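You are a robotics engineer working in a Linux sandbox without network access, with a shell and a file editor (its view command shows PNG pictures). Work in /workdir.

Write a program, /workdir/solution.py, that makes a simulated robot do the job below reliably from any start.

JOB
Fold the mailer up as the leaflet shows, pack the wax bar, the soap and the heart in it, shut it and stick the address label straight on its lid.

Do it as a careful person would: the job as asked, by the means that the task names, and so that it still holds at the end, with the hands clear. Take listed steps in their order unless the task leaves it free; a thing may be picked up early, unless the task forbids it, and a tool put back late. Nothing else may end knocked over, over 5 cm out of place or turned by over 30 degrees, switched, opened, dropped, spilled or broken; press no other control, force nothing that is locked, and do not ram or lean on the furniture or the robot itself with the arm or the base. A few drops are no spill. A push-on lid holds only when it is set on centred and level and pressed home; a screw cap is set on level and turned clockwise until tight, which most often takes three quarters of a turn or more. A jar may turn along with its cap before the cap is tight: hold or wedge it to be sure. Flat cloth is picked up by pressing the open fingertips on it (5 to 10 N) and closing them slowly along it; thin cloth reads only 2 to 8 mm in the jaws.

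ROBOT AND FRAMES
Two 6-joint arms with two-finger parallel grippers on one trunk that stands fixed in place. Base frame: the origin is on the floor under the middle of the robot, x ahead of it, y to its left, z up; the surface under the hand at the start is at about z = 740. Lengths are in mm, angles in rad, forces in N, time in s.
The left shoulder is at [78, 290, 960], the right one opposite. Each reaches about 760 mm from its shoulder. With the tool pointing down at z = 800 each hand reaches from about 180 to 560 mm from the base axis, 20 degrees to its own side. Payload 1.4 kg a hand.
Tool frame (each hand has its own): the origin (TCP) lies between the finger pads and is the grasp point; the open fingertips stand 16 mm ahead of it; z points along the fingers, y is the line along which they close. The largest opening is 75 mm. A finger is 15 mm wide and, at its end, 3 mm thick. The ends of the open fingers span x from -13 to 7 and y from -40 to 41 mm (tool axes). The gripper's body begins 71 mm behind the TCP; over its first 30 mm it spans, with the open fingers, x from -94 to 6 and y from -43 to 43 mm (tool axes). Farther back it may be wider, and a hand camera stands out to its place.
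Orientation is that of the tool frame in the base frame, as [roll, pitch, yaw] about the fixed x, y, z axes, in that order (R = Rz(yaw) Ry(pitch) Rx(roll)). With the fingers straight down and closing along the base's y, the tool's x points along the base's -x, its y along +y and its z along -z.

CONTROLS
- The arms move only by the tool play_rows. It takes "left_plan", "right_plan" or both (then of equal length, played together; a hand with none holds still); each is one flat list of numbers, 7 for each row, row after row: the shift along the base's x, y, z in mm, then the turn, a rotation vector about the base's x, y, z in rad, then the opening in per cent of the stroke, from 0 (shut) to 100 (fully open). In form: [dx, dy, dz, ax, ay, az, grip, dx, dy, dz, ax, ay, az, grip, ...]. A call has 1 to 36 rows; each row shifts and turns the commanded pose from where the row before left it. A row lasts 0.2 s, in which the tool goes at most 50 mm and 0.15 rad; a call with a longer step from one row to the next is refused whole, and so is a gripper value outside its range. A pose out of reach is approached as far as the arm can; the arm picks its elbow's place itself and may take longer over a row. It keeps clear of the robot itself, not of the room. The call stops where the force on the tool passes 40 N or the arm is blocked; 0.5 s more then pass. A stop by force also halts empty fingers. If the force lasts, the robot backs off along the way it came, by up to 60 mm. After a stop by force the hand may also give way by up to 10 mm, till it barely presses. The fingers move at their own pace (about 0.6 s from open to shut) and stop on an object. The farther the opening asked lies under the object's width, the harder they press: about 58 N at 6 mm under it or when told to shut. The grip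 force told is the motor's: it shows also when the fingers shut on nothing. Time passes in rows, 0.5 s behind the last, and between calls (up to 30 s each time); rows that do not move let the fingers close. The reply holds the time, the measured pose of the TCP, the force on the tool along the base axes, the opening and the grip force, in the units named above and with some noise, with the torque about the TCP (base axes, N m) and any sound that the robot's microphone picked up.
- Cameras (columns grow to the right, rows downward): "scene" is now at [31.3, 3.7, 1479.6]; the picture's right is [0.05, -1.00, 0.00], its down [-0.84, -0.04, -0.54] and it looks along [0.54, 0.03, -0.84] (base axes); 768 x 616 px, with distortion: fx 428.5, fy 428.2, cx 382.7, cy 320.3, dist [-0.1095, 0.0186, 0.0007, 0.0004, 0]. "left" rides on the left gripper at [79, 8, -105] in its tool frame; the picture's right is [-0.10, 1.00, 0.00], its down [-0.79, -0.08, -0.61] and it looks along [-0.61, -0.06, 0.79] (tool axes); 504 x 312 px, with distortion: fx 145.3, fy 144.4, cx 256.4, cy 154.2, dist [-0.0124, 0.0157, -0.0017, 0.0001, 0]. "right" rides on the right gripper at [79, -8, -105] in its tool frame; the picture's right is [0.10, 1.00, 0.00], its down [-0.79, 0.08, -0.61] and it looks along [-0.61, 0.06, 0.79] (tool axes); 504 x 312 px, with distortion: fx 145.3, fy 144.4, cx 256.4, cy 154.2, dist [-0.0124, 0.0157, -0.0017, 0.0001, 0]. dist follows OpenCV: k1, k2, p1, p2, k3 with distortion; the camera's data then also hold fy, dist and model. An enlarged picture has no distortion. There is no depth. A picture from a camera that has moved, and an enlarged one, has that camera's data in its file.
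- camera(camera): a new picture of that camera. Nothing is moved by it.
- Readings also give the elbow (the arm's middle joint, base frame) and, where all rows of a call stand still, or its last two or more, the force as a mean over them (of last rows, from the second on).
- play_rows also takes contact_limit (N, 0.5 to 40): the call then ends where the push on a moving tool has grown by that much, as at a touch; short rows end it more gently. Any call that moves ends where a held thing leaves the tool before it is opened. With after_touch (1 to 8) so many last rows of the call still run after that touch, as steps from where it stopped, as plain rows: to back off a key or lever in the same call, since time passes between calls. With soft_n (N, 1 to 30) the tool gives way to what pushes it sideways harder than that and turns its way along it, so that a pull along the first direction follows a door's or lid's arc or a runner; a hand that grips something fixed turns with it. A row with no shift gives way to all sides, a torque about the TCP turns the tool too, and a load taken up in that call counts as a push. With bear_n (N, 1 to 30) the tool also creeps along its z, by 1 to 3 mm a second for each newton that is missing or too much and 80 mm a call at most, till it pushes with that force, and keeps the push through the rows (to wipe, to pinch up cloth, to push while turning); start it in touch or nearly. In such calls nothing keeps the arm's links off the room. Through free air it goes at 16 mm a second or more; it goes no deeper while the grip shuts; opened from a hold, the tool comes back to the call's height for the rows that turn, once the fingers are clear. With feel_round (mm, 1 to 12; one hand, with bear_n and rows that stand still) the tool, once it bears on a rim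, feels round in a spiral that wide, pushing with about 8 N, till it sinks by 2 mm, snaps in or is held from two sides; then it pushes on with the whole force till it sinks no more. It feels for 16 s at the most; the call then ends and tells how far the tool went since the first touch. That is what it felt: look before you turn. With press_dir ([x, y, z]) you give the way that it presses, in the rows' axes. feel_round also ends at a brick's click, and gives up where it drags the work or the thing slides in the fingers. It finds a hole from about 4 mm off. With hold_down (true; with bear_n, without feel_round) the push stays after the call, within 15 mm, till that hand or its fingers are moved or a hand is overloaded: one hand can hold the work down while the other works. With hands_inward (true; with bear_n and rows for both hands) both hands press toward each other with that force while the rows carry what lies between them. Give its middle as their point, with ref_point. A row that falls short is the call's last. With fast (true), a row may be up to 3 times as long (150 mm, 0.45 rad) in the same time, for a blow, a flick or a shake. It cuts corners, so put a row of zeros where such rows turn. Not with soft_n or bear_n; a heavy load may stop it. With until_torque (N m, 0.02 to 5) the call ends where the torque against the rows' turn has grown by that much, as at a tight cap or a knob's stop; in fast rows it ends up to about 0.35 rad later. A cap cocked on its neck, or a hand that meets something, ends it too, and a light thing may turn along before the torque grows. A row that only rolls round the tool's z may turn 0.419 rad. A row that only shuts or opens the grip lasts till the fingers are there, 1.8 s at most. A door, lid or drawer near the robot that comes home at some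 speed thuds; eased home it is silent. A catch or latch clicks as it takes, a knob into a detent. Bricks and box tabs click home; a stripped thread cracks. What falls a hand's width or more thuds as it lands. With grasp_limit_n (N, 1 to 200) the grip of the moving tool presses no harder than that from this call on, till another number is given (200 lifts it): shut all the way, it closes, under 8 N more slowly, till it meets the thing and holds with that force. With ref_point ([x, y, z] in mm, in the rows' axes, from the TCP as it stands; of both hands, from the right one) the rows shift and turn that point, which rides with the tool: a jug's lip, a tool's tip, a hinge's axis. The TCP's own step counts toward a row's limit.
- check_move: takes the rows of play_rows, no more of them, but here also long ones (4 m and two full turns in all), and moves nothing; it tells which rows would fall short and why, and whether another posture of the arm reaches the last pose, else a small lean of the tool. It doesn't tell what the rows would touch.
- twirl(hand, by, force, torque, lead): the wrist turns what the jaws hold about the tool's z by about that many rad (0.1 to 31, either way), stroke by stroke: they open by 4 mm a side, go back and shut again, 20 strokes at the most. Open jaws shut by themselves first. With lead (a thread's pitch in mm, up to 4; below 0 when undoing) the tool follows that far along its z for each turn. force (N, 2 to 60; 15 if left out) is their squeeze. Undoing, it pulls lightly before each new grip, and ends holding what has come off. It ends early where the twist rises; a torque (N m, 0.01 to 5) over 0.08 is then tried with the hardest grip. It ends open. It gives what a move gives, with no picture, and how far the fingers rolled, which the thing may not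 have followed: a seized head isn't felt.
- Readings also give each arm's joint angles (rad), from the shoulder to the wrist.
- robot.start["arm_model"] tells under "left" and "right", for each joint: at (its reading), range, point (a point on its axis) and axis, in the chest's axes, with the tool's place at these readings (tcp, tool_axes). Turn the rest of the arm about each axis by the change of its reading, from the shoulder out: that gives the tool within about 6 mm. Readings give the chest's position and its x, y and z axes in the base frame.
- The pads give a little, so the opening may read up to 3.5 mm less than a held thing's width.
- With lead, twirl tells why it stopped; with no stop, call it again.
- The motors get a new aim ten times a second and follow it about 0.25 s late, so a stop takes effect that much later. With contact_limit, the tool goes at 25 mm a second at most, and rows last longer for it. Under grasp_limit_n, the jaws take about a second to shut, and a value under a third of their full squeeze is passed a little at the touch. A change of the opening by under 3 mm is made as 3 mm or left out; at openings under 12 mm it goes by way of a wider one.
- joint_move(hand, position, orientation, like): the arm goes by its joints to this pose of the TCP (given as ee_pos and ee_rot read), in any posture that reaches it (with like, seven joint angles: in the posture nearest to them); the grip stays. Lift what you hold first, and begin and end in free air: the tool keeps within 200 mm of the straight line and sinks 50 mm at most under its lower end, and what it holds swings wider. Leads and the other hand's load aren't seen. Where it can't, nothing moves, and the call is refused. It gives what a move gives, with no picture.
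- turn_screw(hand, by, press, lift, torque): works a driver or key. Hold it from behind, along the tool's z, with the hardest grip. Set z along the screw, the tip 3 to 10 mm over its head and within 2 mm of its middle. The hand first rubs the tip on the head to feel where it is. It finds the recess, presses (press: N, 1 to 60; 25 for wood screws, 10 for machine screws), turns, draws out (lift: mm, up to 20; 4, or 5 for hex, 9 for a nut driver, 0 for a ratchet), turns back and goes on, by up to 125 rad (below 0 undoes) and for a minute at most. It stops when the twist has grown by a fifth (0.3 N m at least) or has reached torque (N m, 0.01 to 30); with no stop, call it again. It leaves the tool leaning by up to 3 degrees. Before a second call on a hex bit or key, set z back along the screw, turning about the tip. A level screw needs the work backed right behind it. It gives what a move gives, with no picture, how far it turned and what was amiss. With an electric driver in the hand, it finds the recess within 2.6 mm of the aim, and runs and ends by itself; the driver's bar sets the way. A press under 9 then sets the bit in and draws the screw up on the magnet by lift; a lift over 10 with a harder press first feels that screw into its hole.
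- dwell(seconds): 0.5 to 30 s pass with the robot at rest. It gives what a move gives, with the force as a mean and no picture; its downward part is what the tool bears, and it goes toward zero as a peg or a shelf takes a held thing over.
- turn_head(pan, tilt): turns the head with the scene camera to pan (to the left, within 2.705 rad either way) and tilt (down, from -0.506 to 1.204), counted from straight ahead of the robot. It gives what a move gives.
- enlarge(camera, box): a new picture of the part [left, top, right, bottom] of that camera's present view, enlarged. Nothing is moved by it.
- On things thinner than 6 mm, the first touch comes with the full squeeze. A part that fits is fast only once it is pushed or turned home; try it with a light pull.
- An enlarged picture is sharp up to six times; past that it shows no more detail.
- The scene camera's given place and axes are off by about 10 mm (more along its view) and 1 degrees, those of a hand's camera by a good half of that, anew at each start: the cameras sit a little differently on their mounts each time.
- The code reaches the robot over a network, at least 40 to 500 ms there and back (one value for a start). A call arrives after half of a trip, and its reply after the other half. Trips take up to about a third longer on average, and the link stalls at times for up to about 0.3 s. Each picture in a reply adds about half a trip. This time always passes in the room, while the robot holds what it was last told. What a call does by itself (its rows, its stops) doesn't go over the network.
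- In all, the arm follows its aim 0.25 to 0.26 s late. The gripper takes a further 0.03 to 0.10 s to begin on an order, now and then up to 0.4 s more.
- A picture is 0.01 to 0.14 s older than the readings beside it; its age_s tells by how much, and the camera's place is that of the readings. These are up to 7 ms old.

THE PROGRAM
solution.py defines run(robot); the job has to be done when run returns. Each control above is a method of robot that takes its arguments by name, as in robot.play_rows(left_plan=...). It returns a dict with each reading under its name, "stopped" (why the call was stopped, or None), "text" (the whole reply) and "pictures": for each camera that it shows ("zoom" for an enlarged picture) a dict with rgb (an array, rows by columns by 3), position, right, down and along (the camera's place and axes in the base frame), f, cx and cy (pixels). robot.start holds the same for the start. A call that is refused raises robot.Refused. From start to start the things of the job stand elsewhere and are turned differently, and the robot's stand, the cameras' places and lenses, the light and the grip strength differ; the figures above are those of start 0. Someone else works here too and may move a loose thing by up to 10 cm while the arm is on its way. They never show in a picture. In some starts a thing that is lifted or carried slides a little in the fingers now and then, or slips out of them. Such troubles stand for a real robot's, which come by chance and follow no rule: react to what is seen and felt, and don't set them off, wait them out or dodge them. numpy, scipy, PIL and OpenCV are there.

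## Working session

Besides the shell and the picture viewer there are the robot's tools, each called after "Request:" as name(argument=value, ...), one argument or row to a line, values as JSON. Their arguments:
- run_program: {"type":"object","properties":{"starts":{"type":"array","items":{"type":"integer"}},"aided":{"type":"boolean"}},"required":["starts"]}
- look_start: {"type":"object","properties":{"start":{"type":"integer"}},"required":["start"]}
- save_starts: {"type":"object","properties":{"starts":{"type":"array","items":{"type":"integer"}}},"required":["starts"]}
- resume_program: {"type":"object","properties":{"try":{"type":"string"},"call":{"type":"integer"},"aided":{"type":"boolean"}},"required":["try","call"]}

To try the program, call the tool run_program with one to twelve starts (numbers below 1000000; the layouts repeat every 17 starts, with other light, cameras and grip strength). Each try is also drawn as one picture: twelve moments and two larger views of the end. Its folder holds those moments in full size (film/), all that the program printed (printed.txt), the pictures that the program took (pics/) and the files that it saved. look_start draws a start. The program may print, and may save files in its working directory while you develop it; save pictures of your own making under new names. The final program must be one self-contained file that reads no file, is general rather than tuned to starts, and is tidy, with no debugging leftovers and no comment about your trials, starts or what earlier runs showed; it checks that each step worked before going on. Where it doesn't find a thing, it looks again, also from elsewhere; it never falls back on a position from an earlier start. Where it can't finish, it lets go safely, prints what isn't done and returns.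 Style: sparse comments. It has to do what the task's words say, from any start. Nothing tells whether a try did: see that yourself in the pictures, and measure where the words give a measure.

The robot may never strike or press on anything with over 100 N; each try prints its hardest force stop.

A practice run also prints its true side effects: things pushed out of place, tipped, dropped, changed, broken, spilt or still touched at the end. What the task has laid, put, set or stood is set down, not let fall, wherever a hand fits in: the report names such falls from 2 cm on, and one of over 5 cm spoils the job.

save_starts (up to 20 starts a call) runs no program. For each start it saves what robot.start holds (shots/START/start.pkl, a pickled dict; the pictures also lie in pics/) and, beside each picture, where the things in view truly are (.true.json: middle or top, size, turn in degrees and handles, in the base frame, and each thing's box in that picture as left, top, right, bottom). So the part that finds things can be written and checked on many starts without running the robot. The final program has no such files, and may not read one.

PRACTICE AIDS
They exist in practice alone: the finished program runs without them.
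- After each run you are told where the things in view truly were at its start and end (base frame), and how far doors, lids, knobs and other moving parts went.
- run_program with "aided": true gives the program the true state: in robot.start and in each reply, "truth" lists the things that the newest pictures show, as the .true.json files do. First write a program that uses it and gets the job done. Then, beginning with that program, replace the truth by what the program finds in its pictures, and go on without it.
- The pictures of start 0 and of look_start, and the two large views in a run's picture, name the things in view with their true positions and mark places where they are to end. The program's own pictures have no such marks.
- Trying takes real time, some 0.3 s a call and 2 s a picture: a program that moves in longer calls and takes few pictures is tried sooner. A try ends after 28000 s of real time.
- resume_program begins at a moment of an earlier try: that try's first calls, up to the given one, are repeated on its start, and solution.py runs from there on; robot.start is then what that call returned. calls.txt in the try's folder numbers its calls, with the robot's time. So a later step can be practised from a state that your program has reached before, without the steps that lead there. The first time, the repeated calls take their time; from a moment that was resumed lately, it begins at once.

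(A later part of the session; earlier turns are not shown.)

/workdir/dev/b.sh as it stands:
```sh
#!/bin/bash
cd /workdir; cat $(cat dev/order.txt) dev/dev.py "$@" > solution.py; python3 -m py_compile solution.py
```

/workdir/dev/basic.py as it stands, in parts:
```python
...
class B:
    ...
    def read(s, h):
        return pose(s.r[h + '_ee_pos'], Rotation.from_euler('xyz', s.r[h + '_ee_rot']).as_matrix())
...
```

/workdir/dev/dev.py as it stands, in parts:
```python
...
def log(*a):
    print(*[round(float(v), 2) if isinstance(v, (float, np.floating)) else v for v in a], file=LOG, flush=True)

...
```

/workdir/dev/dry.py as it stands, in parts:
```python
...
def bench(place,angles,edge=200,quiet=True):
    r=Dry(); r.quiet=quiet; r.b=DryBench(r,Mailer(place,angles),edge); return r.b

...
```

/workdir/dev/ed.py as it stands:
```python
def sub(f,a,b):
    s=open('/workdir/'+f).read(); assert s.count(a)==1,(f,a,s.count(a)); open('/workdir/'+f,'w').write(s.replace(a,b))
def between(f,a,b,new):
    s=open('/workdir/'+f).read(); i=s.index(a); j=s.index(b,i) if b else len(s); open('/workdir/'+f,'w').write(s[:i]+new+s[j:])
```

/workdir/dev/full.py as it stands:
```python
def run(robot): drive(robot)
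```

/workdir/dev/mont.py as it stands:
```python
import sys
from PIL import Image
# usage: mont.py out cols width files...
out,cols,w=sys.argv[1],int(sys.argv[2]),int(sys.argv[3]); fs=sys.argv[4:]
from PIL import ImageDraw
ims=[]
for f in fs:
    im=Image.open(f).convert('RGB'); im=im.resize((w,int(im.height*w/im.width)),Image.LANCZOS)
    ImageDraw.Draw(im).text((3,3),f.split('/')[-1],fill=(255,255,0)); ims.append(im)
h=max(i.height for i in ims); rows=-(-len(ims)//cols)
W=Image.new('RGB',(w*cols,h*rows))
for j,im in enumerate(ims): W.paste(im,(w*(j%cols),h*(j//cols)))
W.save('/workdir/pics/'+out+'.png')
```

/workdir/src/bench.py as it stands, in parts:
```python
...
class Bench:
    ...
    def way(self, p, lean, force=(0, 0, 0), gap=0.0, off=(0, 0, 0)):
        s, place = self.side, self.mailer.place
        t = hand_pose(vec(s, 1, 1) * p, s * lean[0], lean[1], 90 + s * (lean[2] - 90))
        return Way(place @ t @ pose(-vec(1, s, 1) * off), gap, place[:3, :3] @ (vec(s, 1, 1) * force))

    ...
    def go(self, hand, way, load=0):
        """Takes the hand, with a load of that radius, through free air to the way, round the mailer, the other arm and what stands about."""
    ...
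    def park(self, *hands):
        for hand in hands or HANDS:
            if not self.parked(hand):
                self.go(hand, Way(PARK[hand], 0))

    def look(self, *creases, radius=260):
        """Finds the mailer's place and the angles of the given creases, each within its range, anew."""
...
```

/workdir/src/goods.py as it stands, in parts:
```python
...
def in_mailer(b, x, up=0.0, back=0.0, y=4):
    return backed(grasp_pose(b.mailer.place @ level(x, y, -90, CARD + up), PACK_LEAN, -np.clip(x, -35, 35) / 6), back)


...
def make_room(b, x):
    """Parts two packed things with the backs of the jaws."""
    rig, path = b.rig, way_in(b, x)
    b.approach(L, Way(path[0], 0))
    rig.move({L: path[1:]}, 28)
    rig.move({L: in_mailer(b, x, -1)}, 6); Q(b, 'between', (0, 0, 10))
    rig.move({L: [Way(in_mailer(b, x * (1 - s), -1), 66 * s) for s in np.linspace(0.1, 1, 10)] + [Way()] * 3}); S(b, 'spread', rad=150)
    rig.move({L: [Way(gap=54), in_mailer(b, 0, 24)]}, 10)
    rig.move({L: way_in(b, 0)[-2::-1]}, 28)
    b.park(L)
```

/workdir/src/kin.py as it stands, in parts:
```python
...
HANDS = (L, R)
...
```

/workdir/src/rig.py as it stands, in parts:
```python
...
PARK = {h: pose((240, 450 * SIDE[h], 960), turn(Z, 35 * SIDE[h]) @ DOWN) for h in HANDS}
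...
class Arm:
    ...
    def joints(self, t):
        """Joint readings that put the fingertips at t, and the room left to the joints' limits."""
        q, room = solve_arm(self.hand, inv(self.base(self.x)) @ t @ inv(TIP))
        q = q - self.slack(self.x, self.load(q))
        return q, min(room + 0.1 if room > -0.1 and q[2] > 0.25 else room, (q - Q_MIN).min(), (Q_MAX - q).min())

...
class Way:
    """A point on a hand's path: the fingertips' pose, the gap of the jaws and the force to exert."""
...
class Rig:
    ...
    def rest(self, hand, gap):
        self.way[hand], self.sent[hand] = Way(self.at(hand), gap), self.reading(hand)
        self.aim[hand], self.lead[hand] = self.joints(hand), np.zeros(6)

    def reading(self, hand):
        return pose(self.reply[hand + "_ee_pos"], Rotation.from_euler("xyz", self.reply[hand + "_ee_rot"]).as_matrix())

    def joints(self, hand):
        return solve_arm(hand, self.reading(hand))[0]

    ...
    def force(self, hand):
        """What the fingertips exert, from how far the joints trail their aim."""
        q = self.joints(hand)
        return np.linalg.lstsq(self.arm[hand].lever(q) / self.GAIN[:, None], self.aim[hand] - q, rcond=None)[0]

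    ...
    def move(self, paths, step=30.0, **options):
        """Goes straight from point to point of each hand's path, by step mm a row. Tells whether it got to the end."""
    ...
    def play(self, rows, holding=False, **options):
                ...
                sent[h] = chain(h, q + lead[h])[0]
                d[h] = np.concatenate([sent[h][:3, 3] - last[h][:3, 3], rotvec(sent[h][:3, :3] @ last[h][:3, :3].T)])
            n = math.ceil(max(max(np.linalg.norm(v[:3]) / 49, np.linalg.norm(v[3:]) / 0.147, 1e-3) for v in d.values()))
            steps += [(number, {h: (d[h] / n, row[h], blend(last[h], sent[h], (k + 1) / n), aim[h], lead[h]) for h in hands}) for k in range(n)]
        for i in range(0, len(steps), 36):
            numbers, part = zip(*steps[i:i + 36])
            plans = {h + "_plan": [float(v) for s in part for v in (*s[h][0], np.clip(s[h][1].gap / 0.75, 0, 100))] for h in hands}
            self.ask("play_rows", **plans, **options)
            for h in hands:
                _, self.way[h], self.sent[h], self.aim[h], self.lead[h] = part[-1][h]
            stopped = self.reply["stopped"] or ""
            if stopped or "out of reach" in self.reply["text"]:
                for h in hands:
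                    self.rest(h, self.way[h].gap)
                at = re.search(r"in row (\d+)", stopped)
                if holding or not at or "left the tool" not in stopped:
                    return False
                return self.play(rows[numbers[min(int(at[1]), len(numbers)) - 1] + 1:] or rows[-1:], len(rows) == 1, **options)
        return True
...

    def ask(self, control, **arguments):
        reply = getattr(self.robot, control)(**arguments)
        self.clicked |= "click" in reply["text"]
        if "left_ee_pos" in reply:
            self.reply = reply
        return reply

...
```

```bash
cd /workdir; python3 dev/mont.py a 2 700 runs/076_start19/s55.jpg runs/076_start19/s54.jpg runs/076_start19/s21.jpg runs/076_start19/s22.jpg; cat src/model.py
```

```text
class Panel:
    """A stiff piece of the mailer, with its crease, in the flat blank's coordinates."""

    def __init__(self, parent, hinge, out, corners):
        self.parent = parent
        c = vec(*corners)
        self.corners = c if cv2.contourArea(np.float32(c), True) > 0 else c[::-1]
        # The crease's frame: x runs out along the flat panel, y along the crease, z up.
        self.crease = pose((*hinge, CARD / 2), frame(Z, np.cross(Z, (*out, 0))))
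        side = np.roll(self.corners, -1, 0) - self.corners
        self.normals = side[:, ::-1] * (1, -1) / np.linalg.norm(side, axis=1, keepdims=True)
        self.offsets = (self.normals * self.corners).sum(1)
        lo, hi = self.corners.min(0), self.corners.max(0)
        grid = np.mgrid[lo[0] + 3:hi[0]:8, lo[1] + 3:hi[1]:8].reshape(2, -1).T
        dots = np.concatenate([self.corners, along_polygon(self.corners, 5, 0)[0], grid[self.beyond(grid) < 0]])
        self.dots = np.column_stack([dots, np.full(len(dots), CARD / 2)])
        self.rim, along = along_polygon(self.corners, 4.0, 1.5)
        self.rim_along = np.column_stack([along, np.zeros(len(along))])
        self.face = grid[self.beyond(grid) < -4][::3]

    def beyond(self, p):
        return (p[..., :2] @ self.normals.T - self.offsets).max(-1)


def make_panels():
    def both(half):
        return flat_outline(vec(*half))

    panels = {"floor": Panel(None, (0, 0), (1, 0), both([(98.25, -59), (98.25, 59)])),
              "front": Panel("floor", (0, -59), (0, -1), both([(94.8, -121.3), (94.8, -59)])),
              "back": Panel("floor", (0, 59), (0, 1), both([(94.8, 59), (94.8, 122)])),
              "lid": Panel("back", (0, 122), (0, 1), both([(87.05, 122), (87.05, 236.9)])),
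              "tuck": Panel("lid", (0, 236.9), (0, 1), both([(82.5, 236.9), (82.2, 272), (80.2, 281), (75, 288), (68, 292), (59, 293.5)]))}
    ear = vec((94.8, 63), (146.5, 63), (149.5, 66), (149.5, 104), (124, 117.5), (94.8, 119.5))
    wing = vec((87.05, 124), (97, 126.6), (106.5, 131), (115, 138), (123, 146), (132.2, 158.6), (141, 173.8), (141, 211), (87.05, 230))
    for hand in HANDS:
        s = -SIDE[hand]
        for name, parent, x, y, corners in (
                ("front ear", "front", 94.8, -91, ear * (1, -1)), ("back ear", "back", 94.8, 91, ear), ("wing", "lid", 87.05, 192, wing),
                ("outer", "floor", 98.25, 0, [(98.25, -60.1), (161.3, -60.1), (161.3, 60.1), (98.25, 60.1)]),
                ("top", hand + " outer", 161.3, 0, [(161.3, -56), (168.1, -55.7), (168.1, 55.7), (161.3, 56)]),
                ("inner", hand + " top", 168.1, 0, [(168.1, -55.7), (229, -53), (229, 53), (168.1, 55.7)])):
            panels[hand + " " + name] = Panel(parent, (s * x, y), (s, 0), vec(*corners) * (s, 1))
    return panels


PANELS = make_panels()


class Mailer:
    """Where the mailer lies and how far each crease is folded, in degrees."""

    def __init__(self, place, angles=None):
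        self.place = place
        self.angle = dict.fromkeys(PANELS, 0.0) | (angles or {})

    def bent(self, angles):
        return Mailer(self.place, self.angle | angles)

    def poses(self):
        out = {None: self.place}
        for name, p in PANELS.items():
            out[name] = out[p.parent] @ p.crease @ pose((0, 0, 0), turn(Y, -self.angle[name])) @ inv(p.crease)
        return out

    def crease(self, name):
        return self.poses()[PANELS[name].parent] @ PANELS[name].crease

    def dots(self, names=PANELS):
        poses = self.poses()
        return np.concatenate([apply(poses[n], PANELS[n].dots) for n in names])


def hull(points):
    """Planes that bound the points: the hull's faces, and more that cut its sharp corners."""
    ways = vec(*[unit(d) for d in np.mgrid[-1:2, -1:2, -1:2].reshape(3, -1).T if d.any()])
    planes = np.concatenate([spatial.ConvexHull(points).equations, np.column_stack([ways, -(points @ ways.T).max(0)])])
    return np.unique(planes.round(4), axis=0)


def brick(xs, ys, zs):
    return vec(*[(x, y, z) for x in xs for y in ys for z in zs])


FINGER_CUTS = [brick((6, x), (0, y), (z,)) for x, y, z in ((-5, 2, 0), (-31, 5.5, -25), (-64, 15, -50), (-94, 24, -60), (-94, 24, -72))]
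FINGER = [np.concatenate(pair) for pair in zip(FINGER_CUTS, FINGER_CUTS[1:])]
BODY = [brick((-94, 6), (-45, 45), (-72, -97)), brick((61, 97), (-26, 26), (-102, -140)), brick((0, 70), (-14, 14), (-105, -135))]
FINGER_HULLS, BODY_HULLS = [hull(p) for p in FINGER], [hull(p) for p in BODY]


def to_segment(points, a, b):
    s = np.clip((points - a) @ (b - a) / ((b - a) @ (b - a)), 0, 1)
    return np.linalg.norm(points - a - s[:, None] * (b - a), axis=1)


class Shape:
    """The room that one arm takes up with its fingertips at t."""

    def __init__(self, arm, t, gap=0.0):
        q, self.room = arm.joints(t)
        self.t, self.gap = t, gap
        p = apply(t @ inv(chain(arm.hand, q)[0] @ TIP), chain(arm.hand, q)[1])
        self.links = [(apply(t, (-44, 0, -110)), p[4], 33), (p[4], p[3], 43), (p[3], p[2], 45), (p[2], p[1], 50)]

    def distance(self, points, fingers=True):
        """How far each point is from the arm."""
        v = apply(inv(self.t), points)
        d = [(v @ h[:, :3].T + h[:, 3]).max(1) for h in BODY_HULLS]
        if fingers:
            v[:, 1] = np.abs(v[:, 1]) - self.gap / 2
            d += [(v @ h[:, :3].T + h[:, 3]).max(1) for h in FINGER_HULLS]
        return np.min(d + [to_segment(points, a, b) - r for a, b, r in self.links], 0)

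    def parts(self):
        fingers = [(p + (0, self.gap / 2, 0)) * (1, s, 1) for p in FINGER for s in (1, -1)]
        return [(apply(self.t, p), 0) for p in fingers + BODY] + [(vec(a, b), r) for a, b, r in self.links]

    def balls(self):
        finger = np.concatenate(FINGER_CUTS) + (0, self.gap / 2, 0)
        corners = apply(self.t, np.concatenate([finger, finger * (1, -1, 1), brick((-94, -44, 6), (-45, 0, 45), (-72, -97)), BODY[1]]))
        balls = [(*(a + (b - a) * s), r) for a, b, r in self.links for s in np.linspace(0, 1, 5)]
        return np.concatenate([np.column_stack([corners, np.zeros(len(corners))]), balls])

    def apart(self, other):
        return min((a.distance(b[:, :3]) - b[:, 3]).min() for a, b in ((self, other.balls()), (other, self.balls())))

    def off_table(self):
        b = np.delete(self.balls(), np.r_[0:8, 20:28], 0)
        return (b[:, 2] - b[:, 3]).min() - TABLE

    def off_trunk(self):
        b = self.balls()[:-7]
        return (np.linalg.norm(np.maximum(np.abs(b[:, :3] - (0, 0, 800)) - (165, 500, 50), 0), axis=1) - b[:, 3]).min()


def hand_pose(p, lean_x, lean_y, spin):
    """Fingertips at p, the camera toward the bearing spin, and the wrist then leaned toward x and y, in degrees."""
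    return pose(p, rot(vec(-lean_y, lean_x, 0) * DEG) @ turn(Z, spin + 180) @ DOWN)
```

View /workdir/pics/a.png

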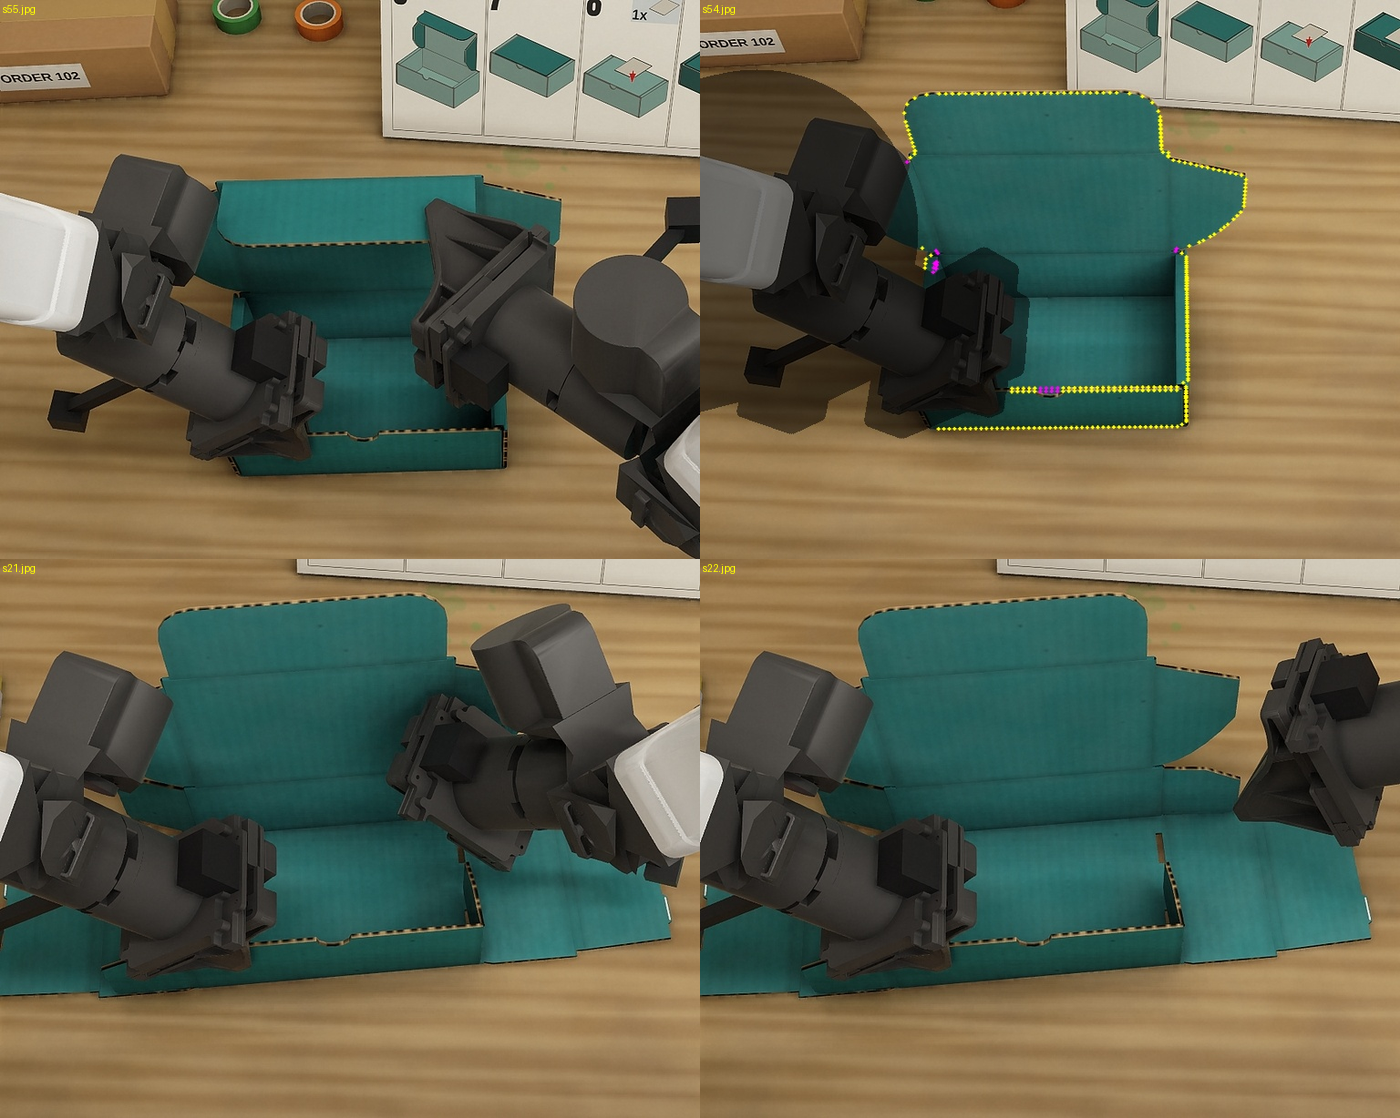

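```bash
cd /workdir; cat > /tmp/p.py <<'EOF'
exec(open('dev/ed.py').read())
sub('src/rig.py', '''                for h in hands:
                    self.rest(h, self.way[h].gap)
                at =''', '''                # A stop also takes the push from the hand that has no rows.
                pushing = {h: w for h, w in self.way.items() if stopped and h not in hands and w.force.any()}
                for h in HANDS if stopped else hands:
                    self.rest(h, self.way[h].gap)
                if pushing:
                    self.move(pushing)
                at =''')
sub('src/rig.py', '''    def ask(self, control''', '''    def catch_up(self, hand):
        """Rows are relative: where a hand in free air is far from its aim, sends it there by its joints."""
        aim = self.sent[hand]
        if np.linalg.norm(self.reading(hand)[:3, 3] - aim[:3, 3]) > 11:
            log('CATCH UP', hand, self.reading(hand)[:3, 3] - aim[:3, 3])
            self.ask("joint_move", hand=hand, position=aim[:3, 3].tolist(), orientation=Rotation.from_matrix(aim[:3, :3]).as_euler("xyz").tolist())

    def ask(self, control''')
sub('src/bench.py', '''                self.go(hand, Way(PARK[hand], 0))
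''', '''                self.go(hand, Way(PARK[hand], 0))
                self.rig.catch_up(hand)
''')
sub('src/goods.py', '''[Way(in_mailer(b, x * (1 - s), -1), 66 * s) for s''', '''[Way(in_mailer(b, x - (x + 3) * s, -1), 56 * s) for s''')
sub('src/goods.py', '''[Way(gap=54), in_mailer(b, 0, 24)]''', '''[Way(gap=44), in_mailer(b, -3, 24)]''')
sub('src/goods.py', '''"""Parts two packed things with the backs of the jaws."""''', '''"""Parts two packed things with the backs of the jaws, but not so far that the lid's wings would land on them."""''')
EOF
python3 /tmp/p.py
cat src/slide.py src/calib.py
```

```text
def finger_pose(hand, p):
    """A hand that points down at p, leaning toward its own shoulder as far as its reach asks for."""
    out = vec(p[0] - 60, p[1] - 300 * SIDE[hand], 0)
    lean = np.clip((np.linalg.norm(out) - 380) / 4.5, 0, 40) * DEG
    z = unit(unit(out) * math.tan(lean) - Z - SIDE[hand] * 0.2 * Y)
    return pose(p, frame(z, unit(Y + 0.3 * SIDE[hand] * X)))


def find_table_edge(view):
    """How far ahead the table begins, where the work is done."""
    xs, ys = np.meshgrid(np.arange(100, 640, 2.0), np.arange(-400, 501, 10.0))
    uv = view.project(np.stack([xs, ys, 0 * xs + TABLE], -1))
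    rgb, wood = view.sample(view.rgb, uv), view.sample(view.wood, uv) > 0.5
    r, g, _ = np.median(rgb[wood & (xs > 340)], 0)
    top = wood & (rgb[..., 1] > 0.68 * g) & (rgb[..., 1] > (g / r - 0.07) * rgb[..., 0])
    step = ndimage.correlate1d(top.astype(float), np.repeat([-1.0, 1.0], 10), axis=1)

    def fit(line):
        columns = np.round((line[0] + line[1] * ys[:, 0] - 100) / 2).astype(int)
        return step[np.arange(len(ys)), columns.clip(0)].sum()

    x, slope = max(((x, k) for x in range(130, 380, 3) for k in np.arange(-0.2, 0.21, 0.02)), key=fit)
    return x + 120 * abs(slope)


def between(a, b, s, pivot=(0, 48, 0)):
    """Part of the way from place a to place b, turning about the blank's middle."""
    return blend(a @ pose(pivot), b @ pose(pivot), s) @ inv(pose(pivot))


FOLLOW = 0.7


def off_card(points):
    return np.min([p.beyond(points) for p in PANELS.values()], 0)


def choose_fingers(rig, mailer, goal, edge):
    """Two points on the flat blank by which the hands can take it to the goal, though they slip on it."""
    grid = np.mgrid[-210:211:15, -105:286:15].reshape(2, -1).T
    grid = np.column_stack([grid, np.full(len(grid), CARD)])
    shares = np.linspace(0, 1, 5)
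    tracks = np.stack([apply(between(mailer.place, goal, s / FOLLOW), grid) for s in shares], 1)
    slips = np.stack([apply(inv(between(mailer.place, goal, s)), tracks[:, k]) for k, s in enumerate(shares)], 1)
    on_card = np.max([off_card(slips + d) for d in 10 * vec(X, Y, -X, -Y)], (0, 2)) < 2
    usable = {}
    for h in HANDS:
        reach = np.linalg.norm(tracks[..., :2] - (60, 300 * SIDE[h]), axis=-1)
        ok = (tracks[..., 0] > max(edge + 25, 270)) & (reach > 250) & (reach < 560) & (tracks[..., 1] > -215)
        usable[h] = np.flatnonzero(ok.all(1) & on_card), np.maximum(reach.max(1) - 430, 0)
    (i, far_i), (j, far_j) = usable[L], usable[R]
    across = (tracks[i][:, None, :, 1] - tracks[j][:, :, 1]).min(-1)
    span = np.linalg.norm(grid[i][:, None] - grid[j], axis=-1)
    off = np.linalg.norm((grid[i][:, None] + grid[j]) / 2 - (0, 48, CARD), axis=-1)
    cost = np.abs(span - 320) + 0.5 * off + 0.7 * (far_i[i][:, None] + far_j[j]) + np.maximum(160 - across, 0)
    cost[(across < 100) | (span < 220)] = np.inf
    for k in np.argsort(cost, None)[:12]:
        a, b = np.unravel_index(k, cost.shape)
        if np.isfinite(cost[a, b]):
            shapes = [[Shape(rig.arm[h], finger_pose(h, p)) for p in tracks[n]] for h, n in ((L, i[a]), (R, j[b]))]
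            if all(min(l.room, r.room) > 0.08 and l.apart(r) > 20 and min(l.off_trunk(), r.off_trunk()) > 10 for l, r in zip(*shapes)):
                return {L: grid[i[a]], R: grid[j[b]]}
    return None


def stroke(rig, mailer, goal, points, press=4.0):
    """Presses on two points of the blank and slides it toward the goal."""
    def ways(s, up=0.0, down=0.0, drag=0.0):
        out = {}
        for h, p in points.items():
            here, ahead = (apply(between(mailer.place, goal, k / FOLLOW), p) for k in (s, s + 0.01))
            out[h] = Way(finger_pose(h, here + up * Z), 0, -down * Z + drag * unit(ahead - here + 1e-6))
        return out

    def paths(steps):
        return {h: [w[h] for w in steps] for h in HANDS}

    rig.travel(paths([ways(0, 90), ways(0, 30)]))
    rig.move(paths([ways(0, 8), ways(0), ways(0, down=press)] + [ways(s, 0, press, 0.5 * press) for s in np.linspace(0, 1, 7)]), 16)
    show(rig,'stroke')
    let_up(rig, HANDS, 90)


def let_up(rig, hands, height):
    """Takes the push off where the hands have got to, and lifts them."""
    for h in hands:
        rig.way[h] = Way(rig.at(h), rig.way[h].gap, rig.force(h))
    rig.move({h: [rig.at(h), shifted(rig.at(h), 10 * Z), shifted(rig.at(h), height * Z)] for h in hands})


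def slide_flat(rig, mailer, goal, edge):
    """Slides the flat blank clear of the things round it, turns it there and brings it to the goal."""
    middle = vec(edge + 205, 20, TABLE)
    for _ in range(16):
        turning = abs(wrap(yaw_of(goal) - yaw_of(mailer.place)))
        if turning < 4 and np.linalg.norm(goal[:3, 3] - mailer.place[:3, 3]) < 12:
            return mailer
        aim = goal
        if turning > 25:
            centred = np.linalg.norm(apply(mailer.place, (0, 48, 0)) - middle) < 35
            aim = pose(middle, (goal if centred else mailer.place)[:3, :3]) @ pose((0, -48, 0))
        for share in 0.8 ** np.arange(10):
            there = between(mailer.place, aim, share)
            points = choose_fingers(rig, mailer, there, edge)
            if points:
                break
        else:
            raise Failed("the blank lies where the hands can't slide it")
        log('plan',brief(mailer),'->',brief(Mailer(there)),points[L][:2],points[R][:2])
        stroke(rig, mailer, there, points)
        mailer = see_flat(rig)
    raise Failed("the blank doesn't follow the hands")


def shapes_now(rig):
    return [Shape(rig.arm[h], rig.at(h), rig.width(h)) for h in HANDS]


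def see_flat(rig):
    place, share = find_flat_blank([rig.scene_view()], OUTLINE)
    view = rig.close_up(apply(place, (0, 50, 0)), 330)
    return fit_mailer([(view, arm_mask(view, shapes_now(rig)))], Mailer(place), [], (20, 12, 6, 3, 2))[0]


def fingertip_ray(view):
    """Direction to the end of the shut fingers in an enlarged picture of their own camera."""
    grey = view.rgb.astype(np.float32)
    dark = (np.abs(view.tint) < 0.12 * grey.mean(2) + 5) & (grey.max(2) < 110) & ~view.wood
    labels, _ = ndimage.label(ndimage.binary_opening(dark, np.ones((7, 7))))
    rows = np.bincount(labels[-3][labels[-3] > 0], minlength=2)
    ys, xs = np.nonzero(labels == rows.argmax())
    if not rows.any() or ys.min() < 5:
        return None
    top = ys < ys.min() + 25
    if not 15 < np.ptp(xs[top]) < 60:
        return None
    return (vec(xs[top].mean(), ys.min()) - view.c) / view.f


def survey_poses(hand, middle):
    s, out = SIDE[hand], []
    for dx, dy, z, lean_x, lean_y, spin in ((-20, 40, 190, 0, 25, 0), (-90, 110, 130, 40, 0, 30), (-110, 40, 120, 10, 10, -70),
                                            (40, 110, 120, 30, 15, -110), (90, 0, 120, -20, 35, -40), (-20, -90, 120, 15, 20, 10),
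                                            (-100, -30, 110, 0, 0, 50), (0, 90, 110, 25, 30, 60), (10, 20, 100, 0, 25, -10)):
        r = turn(X, -lean_x * s) @ turn(Y, -lean_y) @ turn(Z, spin * s) @ DOWN
        out.append(pose(middle + vec(dx, dy * s, z), r))
    return out


def calibrate_arm(rig, hand, blank):
    """Fits the arm's true kinematics to what its camera sees of the flat blank. Tells whether they fit."""
    arm, errors = rig.arm[hand], None
    arm.shots = []
    middle = apply(blank, (0, 50, 0))
    middle[:2] = np.clip(middle[:2], (390, -60), (470, 60))
    for t in survey_poses(hand, middle):
        if arm.joints(t)[1] < 0.03:
            continue
        rig.travel({hand: Way(t, 0)})
        view, q = rig.hand_view(hand), rig.joints(hand)
        if not arm.shots:
            view.pose = blank @ inv(find_flat_blank([view], OUTLINE)[0]) @ view.pose
        found = locate_camera(view, blank, OUTLINE, (25, 18, 12, 8, 5, 3, 2)[2 * (len(arm.shots) > 2):])
        if found is None or len(found[0]) < 70 or found[3] > 0.22:
            continue
        arm.shots.append((q, arm.load(q), view.pose, len(found[0])))
        if arm.tip_ray is None:
            arm.tip_ray = fingertip_ray(rig.hand_view(hand, [216, 120, 300, 172]))
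        errors = arm.fit()
        rig.way[hand] = Way(arm.tip(rig.aim[hand]), 0)
    rig.travel({hand: [shifted(rig.way[hand].t, (0, 0, 80)), PARK[hand]]})
    log('calibrated', hand, errors, arm.tip_ray is not None)
    return len(arm.shots) > 3 and np.median(errors) < 5
```

```bash
cd /workdir; dev/b.sh dev/full.py
```

```text
(no output)
```

Request:
run_program(
  starts=[21,24,28,31,32,29],
  aided=true,
)

```text
start 21: the program ran to its end; ended at 1082 s after 580 calls; force stops 0; side effects: none; picture: runs/077_start21/film.png
truly, at the start (base frame, mm): mailer middle [386.0, -65.0, 741.0], turned -15.0 degrees; wax bar middle [228.0, 449.0, 748.0], turned -87.0 degrees; mailer inside top [387.0, -61.0, 743.0], turned -15.0 degrees; soap middle [506.0, 306.0, 748.0], turned 0.0 degrees; heart middle [272.0, 282.0, 748.0], turned 176.0 degrees; address label middle [385.0, -379.0, 815.0], turned -63.0 degrees; mailer left outer wall middle [261.0, -33.0, 741.0], turned to -0.0 degrees (shut 90.0, open 0.0); mailer left wall top middle [227.0, -24.0, 741.0], turned to 0.0 degrees (shut 90.0, open 0.0); mailer left front ear middle [247.0, -121.0, 741.0], turned to -0.0 degrees (shut 90.0, open 0.0); mailer left inner wall middle [194.0, -15.0, 741.0], turned to 0.0 degrees (shut 90.0, open 0.0); mailer left back ear middle [291.0, 51.0, 741.0], turned to 0.0 degrees (shut 90.0, open 0.0); mailer front wall middle [364.0, -153.0, 741.0], turned to 0.0 degrees (shut 90.0, open 0.0); mailer back wall middle [409.0, 23.0, 741.0], turned to -0.0 degrees (shut 90.0, open 0.0); mailer left lid wing middle [325.0, 137.0, 741.0], turned to 0.0 degrees (shut 90.0, open 0.0); mailer tuck flap middle [453.0, 191.0, 741.0], turned to -0.0 degrees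 (shut 90.0, open 0.0); mailer lid middle [431.0, 108.0, 741.0], turned to -0.0 degrees (shut 90.0, open 0.0)
truly, at the end (base frame, mm): mailer middle [427.0, 53.0, 741.0], turned -59.0 degrees; mailer inside top [430.0, 55.0, 743.0], turned -59.0 degrees; soap middle [463.0, 1.0, 751.0], turned 35.0 degrees; address label middle [385.0, -379.0, 815.0], turned -63.0 degrees; label feeder middle [422.0, -361.0, 777.0], turned -63.0 degrees; mailer left wall top middle [378.0, 135.0, 804.0], turned to 90.6 degrees (shut 90.0, open 0.0); mailer left outer wall middle [377.0, 138.0, 773.0], turned to 89.6 degrees (shut 90.0, open 0.0); mailer left lid wing middle [380.0, 126.0, 791.0], turned to 89.7 degrees (shut 90.0, open 0.0); mailer left inner wall middle [380.0, 131.0, 773.0], turned to 88.8 degrees (shut 90.0, open 0.0); mailer left front ear middle [350.0, 118.0, 772.0], turned to 89.5 degrees (shut 90.0, open 0.0)
truly, parts that move: mailer left outer wall turns from 90 (shut) to 0 (open) degrees: -0 at the start, -0 to 90.6 on the way, 89.6 at the end; mailer left wall top turns from 90 (shut) to 0 (open) degrees: 0 at the start, 0 to 97.5 on the way, 90.6 at the end; mailer left front ear turns from 90 (shut) to 0 (open) degrees: -0 at the start, -2.4 to 165.3 on the way, 89.5 at the end; mailer left inner wall turns from 90 (shut) to 0 (open) degrees: 0 at the start, 0 to 110.2 on the way, 88.8 at the end; mailer left back ear turns from 90 (shut) to 0 (open) degrees: 0 at the start, -39.8 to 161 on the way, 89.5 at the end; mailer front wall turns from 90 (shut) to 0 (open) degrees: 0 at the start, 0 to 135.6 on the way, 89.1 at the end; mailer back wall turns from 90 (shut) to 0 (open) degrees: -0 at the start, -0 to 150 on the way, 90.5 at the end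; mailer left lid wing turns from 90 (shut) to 0 (open) degrees: 0 at the start, -0.2 to 154.9 on the way, 89.7 at the end
Trouble: the lid doesn't stay shut
Trouble: the lid has sprung back half way
Trouble: the lid has sprung back half way
Trouble: the lid has sprung back half way

start 24: the program ran to its end; ended at 1192 s after 614 calls; force stops 0; side effects: none; picture: runs/077_start24/film.png
truly, at the start (base frame, mm): mailer middle [342.0, -128.0, 741.0], turned -85.0 degrees; wax bar middle [244.0, 293.0, 748.0], turned -137.0 degrees; mailer inside top [346.0, -127.0, 743.0], turned -85.0 degrees; soap middle [425.0, 130.0, 748.0], turned -104.0 degrees; heart middle [386.0, 315.0, 748.0], turned 47.0 degrees; address label middle [440.0, -376.0, 815.0], turned -116.0 degrees; mailer right outer wall middle [353.0, -257.0, 741.0], turned to -0.0 degrees (shut 90.0, open 0.0); mailer back wall middle [433.0, -120.0, 741.0], turned to -0.0 degrees (shut 90.0, open 0.0); mailer right back ear middle [441.0, -241.0, 741.0], turned to 0.0 degrees (shut 90.0, open 0.0); mailer front wall middle [252.0, -135.0, 741.0], turned to 0.0 degrees (shut 90.0, open 0.0); mailer right wall top middle [355.0, -292.0, 741.0], turned to 0.0 degrees (shut 90.0, open 0.0); mailer right front ear middle [263.0, -255.0, 741.0], turned to -0.0 degrees (shut 90.0, open 0.0); mailer right inner wall middle [358.0, -326.0, 741.0], turned to 0.0 degrees (shut 90.0, open 0.0); mailer lid middle [521.0, -113.0, 741.0], turned to -0.0 degrees (shut 90.0, open 0.0); mailer left outer wall middle [332.0, 2.0, 741.0], turned to -0.0 degrees (shut 90.0, open 0.0); mailer left inner wall middle [327.0, 71.0, 741.0], turned to 0.0 degrees (shut 90.0, open 0.0)
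truly, at the end (base frame, mm): mailer middle [419.0, 54.0, 741.0], turned -59.0 degrees; mailer inside top [423.0, 56.0, 743.0], turned -59.0 degrees; soap middle [452.0, 11.0, 751.0], turned 37.0 degrees; address label middle [434.0, 35.0, 804.0], turned -59.0 degrees; label feeder middle [477.0, -394.0, 777.0], turned -116.0 degrees; mailer left wall top middle [370.0, 135.0, 804.0], turned to 91.7 degrees (shut 90.0, open 0.0); mailer left outer wall middle [368.0, 138.0, 773.0], turned to 89.6 degrees (shut 90.0, open 0.0); mailer left back ear middle [397.0, 152.0, 771.0], turned to 89.5 degrees (shut 90.0, open 0.0); mailer left inner wall middle [372.0, 132.0, 773.0], turned to 87.6 degrees (shut 90.0, open 0.0); mailer left lid wing middle [375.0, 129.0, 779.0], turned to 89.0 degrees (shut 90.0, open 0.0); mailer left front ear middle [342.0, 118.0, 772.0], turned to 89.5 degrees (shut 90.0, open 0.0)
truly, parts that move: mailer right outer wall turns from 90 (shut) to 0 (open) degrees: -0 at the start, -0 to 90.5 on the way, 89.6 at the end; mailer back wall turns from 90 (shut) to 0 (open) degrees: -0 at the start, -0 to 149.8 on the way, 91.1 at the end; mailer right back ear turns from 90 (shut) to 0 (open) degrees: 0 at the start, -39.4 to 156.4 on the way, 89.5 at the end; mailer front wall turns from 90 (shut) to 0 (open) degrees: 0 at the start, 0 to 137.3 on the way, 89.3 at the end; mailer right wall top turns from 90 (shut) to 0 (open) degrees: 0 at the start, 0 to 99.5 on the way, 92.5 at the end; mailer right front ear turns from 90 (shut) to 0 (open) degrees: -0 at the start, -5.1 to 161.2 on the way, 89.5 at the end; mailer right inner wall turns from 90 (shut) to 0 (open) degrees: 0 at the start, 0 to 108.6 on the way, 86.8 at the end; mailer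 lid turns from 90 (shut) to 0 (open) degrees: -0 at the start, -3.6 to 91.2 on the way, 91.2 at the end

start 28: the program ran to its end; ended at 1357 s after 613 calls; force stops 0; side effects: none; picture: runs/077_start28/film.png
truly, at the start (base frame, mm): mailer middle [442.0, -164.0, 741.0], turned -46.0 degrees; wax bar middle [390.0, 103.0, 748.0], turned -86.0 degrees; mailer inside top [445.0, -162.0, 743.0], turned -46.0 degrees; soap middle [401.0, 226.0, 748.0], turned -3.0 degrees; heart middle [596.0, 194.0, 748.0], turned 133.0 degrees; address label middle [353.0, -448.0, 815.0], turned -78.0 degrees; mailer front wall middle [377.0, -227.0, 741.0], turned to 0.0 degrees (shut 90.0, open 0.0); mailer left front ear middle [294.0, -138.0, 741.0], turned to -0.0 degrees (shut 90.0, open 0.0); mailer left outer wall middle [352.0, -70.0, 741.0], turned to -0.0 degrees (shut 90.0, open 0.0); mailer left wall top middle [328.0, -45.0, 741.0], turned to 0.0 degrees (shut 90.0, open 0.0); mailer right front ear middle [461.0, -314.0, 741.0], turned to -0.0 degrees (shut 90.0, open 0.0); mailer left inner wall middle [304.0, -20.0, 741.0], turned to 0.0 degrees (shut 90.0, open 0.0); mailer back wall middle [508.0, -102.0, 741.0], turned to -0.0 degrees (shut 90.0, open 0.0); mailer right outer wall middle [532.0, -258.0, 741.0], turned to -0.0 degrees (shut 90.0, open 0.0); mailer left back ear middle [423.0, -15.0, 741.0], turned to 0.0 degrees (shut 90.0, open 0.0); label feeder middle [393.0, -439.0, 777.0], turned -78.0 degrees
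truly, at the end (base frame, mm): mailer middle [402.0, 23.0, 741.0], turned -69.0 degrees; soap middle [432.0, -33.0, 751.0], turned 27.0 degrees; heart middle [416.0, 25.0, 751.0], turned 111.0 degrees; address label middle [414.0, 7.0, 815.0], turned -69.0 degrees; label feeder middle [393.0, -439.0, 777.0], turned -78.0 degrees; mailer left wall top middle [368.0, 111.0, 804.0], turned to 90.8 degrees (shut 90.0, open 0.0); mailer left outer wall middle [367.0, 114.0, 773.0], turned to 89.6 degrees (shut 90.0, open 0.0); mailer left lid wing middle [368.0, 103.0, 791.0], turned to 89.4 degrees (shut 90.0, open 0.0); mailer left back ear middle [398.0, 123.0, 771.0], turned to 89.5 degrees (shut 90.0, open 0.0); mailer left inner wall middle [369.0, 108.0, 773.0], turned to 88.6 degrees (shut 90.0, open 0.0); mailer left front ear middle [337.0, 99.0, 772.0], turned to 89.5 degrees (shut 90.0, open 0.0)
truly, parts that move: mailer front wall turns from 90 (shut) to 0 (open) degrees: 0 at the start, 0 to 122.9 on the way, 89.2 at the end; mailer left front ear turns from 90 (shut) to 0 (open) degrees: -0 at the start, -0 to 168.5 on the way, 89.5 at the end; mailer left outer wall turns from 90 (shut) to 0 (open) degrees: -0 at the start, -0 to 90.9 on the way, 89.6 at the end; mailer left wall top turns from 90 (shut) to 0 (open) degrees: 0 at the start, 0 to 92.7 on the way, 90.8 at the end; mailer right front ear turns from 90 (shut) to 0 (open) degrees: -0 at the start, -0 to 160.2 on the way, 89.5 at the end; mailer left inner wall turns from 90 (shut) to 0 (open) degrees: 0 at the start, 0 to 108.5 on the way, 88.6 at the end; mailer back wall turns from 90 (shut) to 0 (open) degrees: -0 at the start, -0 to 151.2 on the way, 91.2 at the end; mailer right outer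 wall turns from 90 (shut) to 0 (open) degrees: -0 at the start, -0 to 90.5 on the way, 89.6 at the end
Trouble: the label is not all on the lid
Trouble: the label is not all on the lid
Trouble: the label is not all on the lid
Trouble: the label is not all on the lid

start 31: the program ran to its end; ended at 1189 s after 614 calls; force stops 0; side effects: none; picture: runs/077_start31/film.png
truly, at the start (base frame, mm): mailer middle [510.0, -172.0, 741.0], turned 26.0 degrees; wax bar middle [442.0, 260.0, 748.0], turned -36.0 degrees; mailer inside top [508.0, -168.0, 743.0], turned 26.0 degrees; soap middle [588.0, 295.0, 748.0], turned -150.0 degrees; heart middle [567.0, 209.0, 748.0], turned -13.0 degrees; address label middle [600.0, -397.0, 815.0], turned -56.0 degrees; mailer left front ear middle [441.0, -306.0, 741.0], turned to -0.0 degrees (shut 90.0, open 0.0); mailer left inner wall middle [331.0, -260.0, 741.0], turned to 0.0 degrees (shut 90.0, open 0.0); mailer left wall top middle [362.0, -245.0, 741.0], turned to 0.0 degrees (shut 90.0, open 0.0); mailer left outer wall middle [394.0, -229.0, 741.0], turned to -0.0 degrees (shut 90.0, open 0.0); label feeder middle [635.0, -374.0, 777.0], turned -56.0 degrees; mailer front wall middle [550.0, -253.0, 741.0], turned to 0.0 degrees (shut 90.0, open 0.0); mailer left back ear middle [362.0, -145.0, 741.0], turned to 0.0 degrees (shut 90.0, open 0.0)
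truly, at the end (base frame, mm): mailer middle [422.0, 38.0, 741.0], turned -62.0 degrees; wax bar middle [395.0, 87.0, 751.0], turned 25.0 degrees; mailer inside top [425.0, 40.0, 743.0], turned -62.0 degrees; soap middle [445.0, -17.0, 751.0], turned -151.0 degrees; heart middle [415.0, 34.0, 751.0], turned -64.0 degrees; address label middle [430.0, 20.0, 804.0], turned -62.0 degrees; mailer left wall top middle [377.0, 122.0, 805.0], turned to 89.8 degrees (shut 90.0, open 0.0); mailer left outer wall middle [376.0, 125.0, 773.0], turned to 89.6 degrees (shut 90.0, open 0.0); mailer left back ear middle [406.0, 137.0, 771.0], turned to 89.5 degrees (shut 90.0, open 0.0); mailer left inner wall middle [379.0, 119.0, 774.0], turned to 89.6 degrees (shut 90.0, open 0.0); mailer left lid wing middle [381.0, 116.0, 779.0], turned to 89.1 degrees (shut 90.0, open 0.0); mailer left front ear middle [348.0, 107.0, 772.0], turned to 89.5 degrees (shut 90.0, open 0.0)
truly, parts that move: mailer left front ear turns from 90 (shut) to 0 (open) degrees: -0 at the start, -2.7 to 169.8 on the way, 89.5 at the end; mailer left inner wall turns from 90 (shut) to 0 (open) degrees: 0 at the start, 0 to 110.1 on the way, 89.6 at the end; mailer left wall top turns from 90 (shut) to 0 (open) degrees: 0 at the start, 0 to 91 on the way, 89.8 at the end; mailer left outer wall turns from 90 (shut) to 0 (open) degrees: -0 at the start, -0 to 90.6 on the way, 89.6 at the end; mailer front wall turns from 90 (shut) to 0 (open) degrees: 0 at the start, 0 to 135.8 on the way, 89.3 at the end; mailer left back ear turns from 90 (shut) to 0 (open) degrees: 0 at the start, -45.2 to 158.2 on the way, 89.5 at the end; mailer lid turns from 90 (shut) to 0 (open) degrees: -0 at the start, -5.3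 to 91.2 on the way, 91.2 at the end; mailer back wall turns from 90 (shut) to 0 (open) degrees: -0 at the start, -0 to 151.3 on the way, 91.1 at the end

start 32: the program ran to its end; ended at 1209 s after 637 calls; force stops 0; side effects: none; picture: runs/077_start32/film.png
truly, at the start (base frame, mm): mailer middle [478.0, -89.0, 741.0], turned -35.0 degrees; wax bar middle [375.0, 274.0, 748.0], turned 34.0 degrees; mailer inside top [481.0, -86.0, 743.0], turned -35.0 degrees; soap middle [558.0, 378.0, 748.0], turned 45.0 degrees; heart middle [648.0, 253.0, 748.0], turned 164.0 degrees; address label middle [412.0, -371.0, 815.0], turned -126.0 degrees; mailer left back ear middle [431.0, 54.0, 741.0], turned to 0.0 degrees (shut 90.0, open 0.0); mailer left inner wall middle [316.0, 26.0, 741.0], turned to 0.0 degrees (shut 90.0, open 0.0); mailer left lid wing middle [492.0, 122.0, 741.0], turned to 0.0 degrees (shut 90.0, open 0.0); mailer left wall top middle [344.0, 6.0, 741.0], turned to -0.0 degrees (shut 90.0, open 0.0); label feeder middle [446.0, -394.0, 777.0], turned -126.0 degrees; mailer left outer wall middle [372.0, -14.0, 741.0], turned to 0.0 degrees (shut 90.0, open 0.0); mailer lid middle [582.0, 57.0, 741.0], turned to -0.0 degrees (shut 90.0, open 0.0); mailer back wall middle [531.0, -15.0, 741.0], turned to -0.0 degrees (shut 90.0, open 0.0); mailer left front ear middle [328.0, -92.0, 741.0], turned to -0.0 degrees (shut 90.0, open 0.0); mailer tuck flap middle [631.0, 127.0, 741.0], turned to -0.0 degrees (shut 90.0, open 0.0)
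truly, at the end (base frame, mm): mailer middle [395.0, 1.0, 741.0], turned -90.0 degrees; wax bar middle [461.0, 466.0, 748.0], turned 23.0 degrees; mailer inside top [399.0, 1.0, 743.0], turned -90.0 degrees; soap middle [558.0, 378.0, 748.0], turned 45.0 degrees; heart middle [355.0, 469.0, 748.0], turned 161.0 degrees; address label middle [412.0, -371.0, 815.0], turned -126.0 degrees; label feeder middle [446.0, -394.0, 777.0], turned -126.0 degrees; mailer right inner wall middle [395.0, -198.0, 742.0], turned to -0.0 degrees (shut 90.0, open 0.0); mailer right wall top middle [395.0, -164.0, 742.0], turned to -0.0 degrees (shut 90.0, open 0.0); mailer left wall top middle [395.0, 138.0, 795.0], turned to 33.7 degrees (shut 90.0, open 0.0); mailer left inner wall middle [395.0, 109.0, 809.0], turned to 73.8 degrees (shut 90.0, open 0.0); mailer right front ear middle [354.0, -98.0, 777.0], turned to 81.4 degrees (shut 90.0, open 0.0); mailer right outer wall middle [395.0, -129.0, 742.0], turned to 0.0 degrees (shut 90.0, open 0.0); mailer right lid wing middle [474.0, -109.0, 861.0], turned to 0.0 degrees (shut 90.0, open 0.0); mailer left outer wall middle [395.0, 119.0, 766.0], turned to 52.0 degrees (shut 90.0, open 0.0); mailer left front ear middle [354.0, 96.0, 777.0], turned to 90.0 degrees (shut 90.0, open 0.0)
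truly, parts that move: mailer left back ear turns from 90 (shut) to 0 (open) degrees: 0 at the start, -49.5 to 146.2 on the way, 84.7 at the end; mailer left inner wall turns from 90 (shut) to 0 (open) degrees: 0 at the start, 0 to 123.8 on the way, 73.8 at the end; mailer left lid wing turns from 90 (shut) to 0 (open) degrees: 0 at the start, 0 to 117.6 on the way, 48 at the end; mailer left wall top turns from 90 (shut) to 0 (open) degrees: -0 at the start, -0 to 59.6 on the way, 33.7 at the end; mailer left outer wall turns from 90 (shut) to 0 (open) degrees: 0 at the start, 0 to 90.8 on the way, 52 at the end; mailer lid turns from 90 (shut) to 0 (open) degrees: -0 at the start, -8.2 to 11.3 on the way, -1.5 at the end; mailer back wall turns from 90 (shut) to 0 (open) degrees: -0 at the start, -0 to 152.5 on the way, 81.4 at the end; mailer left front ear turns from 90 (shut) to 0 (open) degrees: -0 at the start, -0 to 166.1 on the way, 90 at the end
Trouble: the inner wall doesn't stay rolled in
Trouble: the inner wall doesn't stay rolled in
Trouble: the inner wall doesn't stay rolled in
Trouble: the inner wall doesn't stay rolled in

start 29: the program ran to its end; ended at 1130 s after 597 calls; force stops 0; side effects: none; picture: runs/077_start29/film.png
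truly, at the start (base frame, mm): mailer middle [423.0, 71.0, 741.0], turned -116.0 degrees; wax bar middle [403.0, 400.0, 748.0], turned 97.0 degrees; mailer inside top [426.0, 70.0, 743.0], turned -116.0 degrees; soap middle [519.0, 449.0, 748.0], turned 68.0 degrees; heart middle [590.0, 315.0, 748.0], turned -78.0 degrees; address label middle [386.0, -350.0, 815.0], turned -126.0 degrees; label feeder middle [420.0, -374.0, 777.0], turned -126.0 degrees; mailer left front ear middle [395.0, 219.0, 741.0], turned to -0.0 degrees (shut 90.0, open 0.0); mailer front wall middle [341.0, 110.0, 741.0], turned to 0.0 degrees (shut 90.0, open 0.0); mailer right inner wall middle [337.0, -108.0, 741.0], turned to 0.0 degrees (shut 90.0, open 0.0); mailer left outer wall middle [479.0, 189.0, 741.0], turned to -0.0 degrees (shut 90.0, open 0.0); mailer left wall top middle [494.0, 220.0, 741.0], turned to 0.0 degrees (shut 90.0, open 0.0); mailer left inner wall middle [509.0, 251.0, 741.0], turned to 0.0 degrees (shut 90.0, open 0.0); mailer right wall top middle [351.0, -77.0, 741.0], turned to 0.0 degrees (shut 90.0, open 0.0); mailer right front ear middle [290.0, 1.0, 741.0], turned to -0.0 degrees (shut 90.0, open 0.0); mailer right back ear middle [451.0, -76.0, 741.0], turned to 0.0 degrees (shut 90.0, open 0.0)
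truly, at the end (base frame, mm): mailer middle [416.0, 36.0, 741.0], turned -60.0 degrees; mailer inside top [420.0, 38.0, 743.0], turned -60.0 degrees; heart middle [407.0, 38.0, 751.0], turned -62.0 degrees; address label middle [430.0, 19.0, 804.0], turned -60.0 degrees; label feeder middle [420.0, -374.0, 777.0], turned -126.0 degrees; mailer left wall top middle [369.0, 119.0, 805.0], turned to 89.6 degrees (shut 90.0, open 0.0); mailer left outer wall middle [368.0, 122.0, 773.0], turned to 89.6 degrees (shut 90.0, open 0.0); mailer left back ear middle [397.0, 135.0, 771.0], turned to 89.5 degrees (shut 90.0, open 0.0); mailer left inner wall middle [371.0, 116.0, 774.0], turned to 89.7 degrees (shut 90.0, open 0.0); mailer left lid wing middle [374.0, 113.0, 779.0], turned to 89.1 degrees (shut 90.0, open 0.0); mailer left front ear middle [341.0, 103.0, 772.0], turned to 89.5 degrees (shut 90.0, open 0.0)
truly, parts that move: mailer left front ear turns from 90 (shut) to 0 (open) degrees: -0 at the start, -1.9 to 169.7 on the way, 89.5 at the end; mailer front wall turns from 90 (shut) to 0 (open) degrees: 0 at the start, 0 to 135.3 on the way, 89.2 at the end; mailer right inner wall turns from 90 (shut) to 0 (open) degrees: 0 at the start, 0 to 109.2 on the way, 88.6 at the end; mailer left outer wall turns from 90 (shut) to 0 (open) degrees: -0 at the start, -0 to 90.6 on the way, 89.6 at the end; mailer left wall top turns from 90 (shut) to 0 (open) degrees: 0 at the start, 0 to 90.8 on the way, 89.6 at the end; mailer left inner wall turns from 90 (shut) to 0 (open) degrees: 0 at the start, 0 to 109.9 on the way, 89.7 at the end; mailer right wall top turns from 90 (shut) to 0 (open) degrees: 0 at the start, -0.1 to 99.4 on the way, 90.8 at the end; mailer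 right front ear turns from 90 (shut) to 0 (open) degrees: -0 at the start, -1.9 to 161.7 on the way, 89.5 at the end
```

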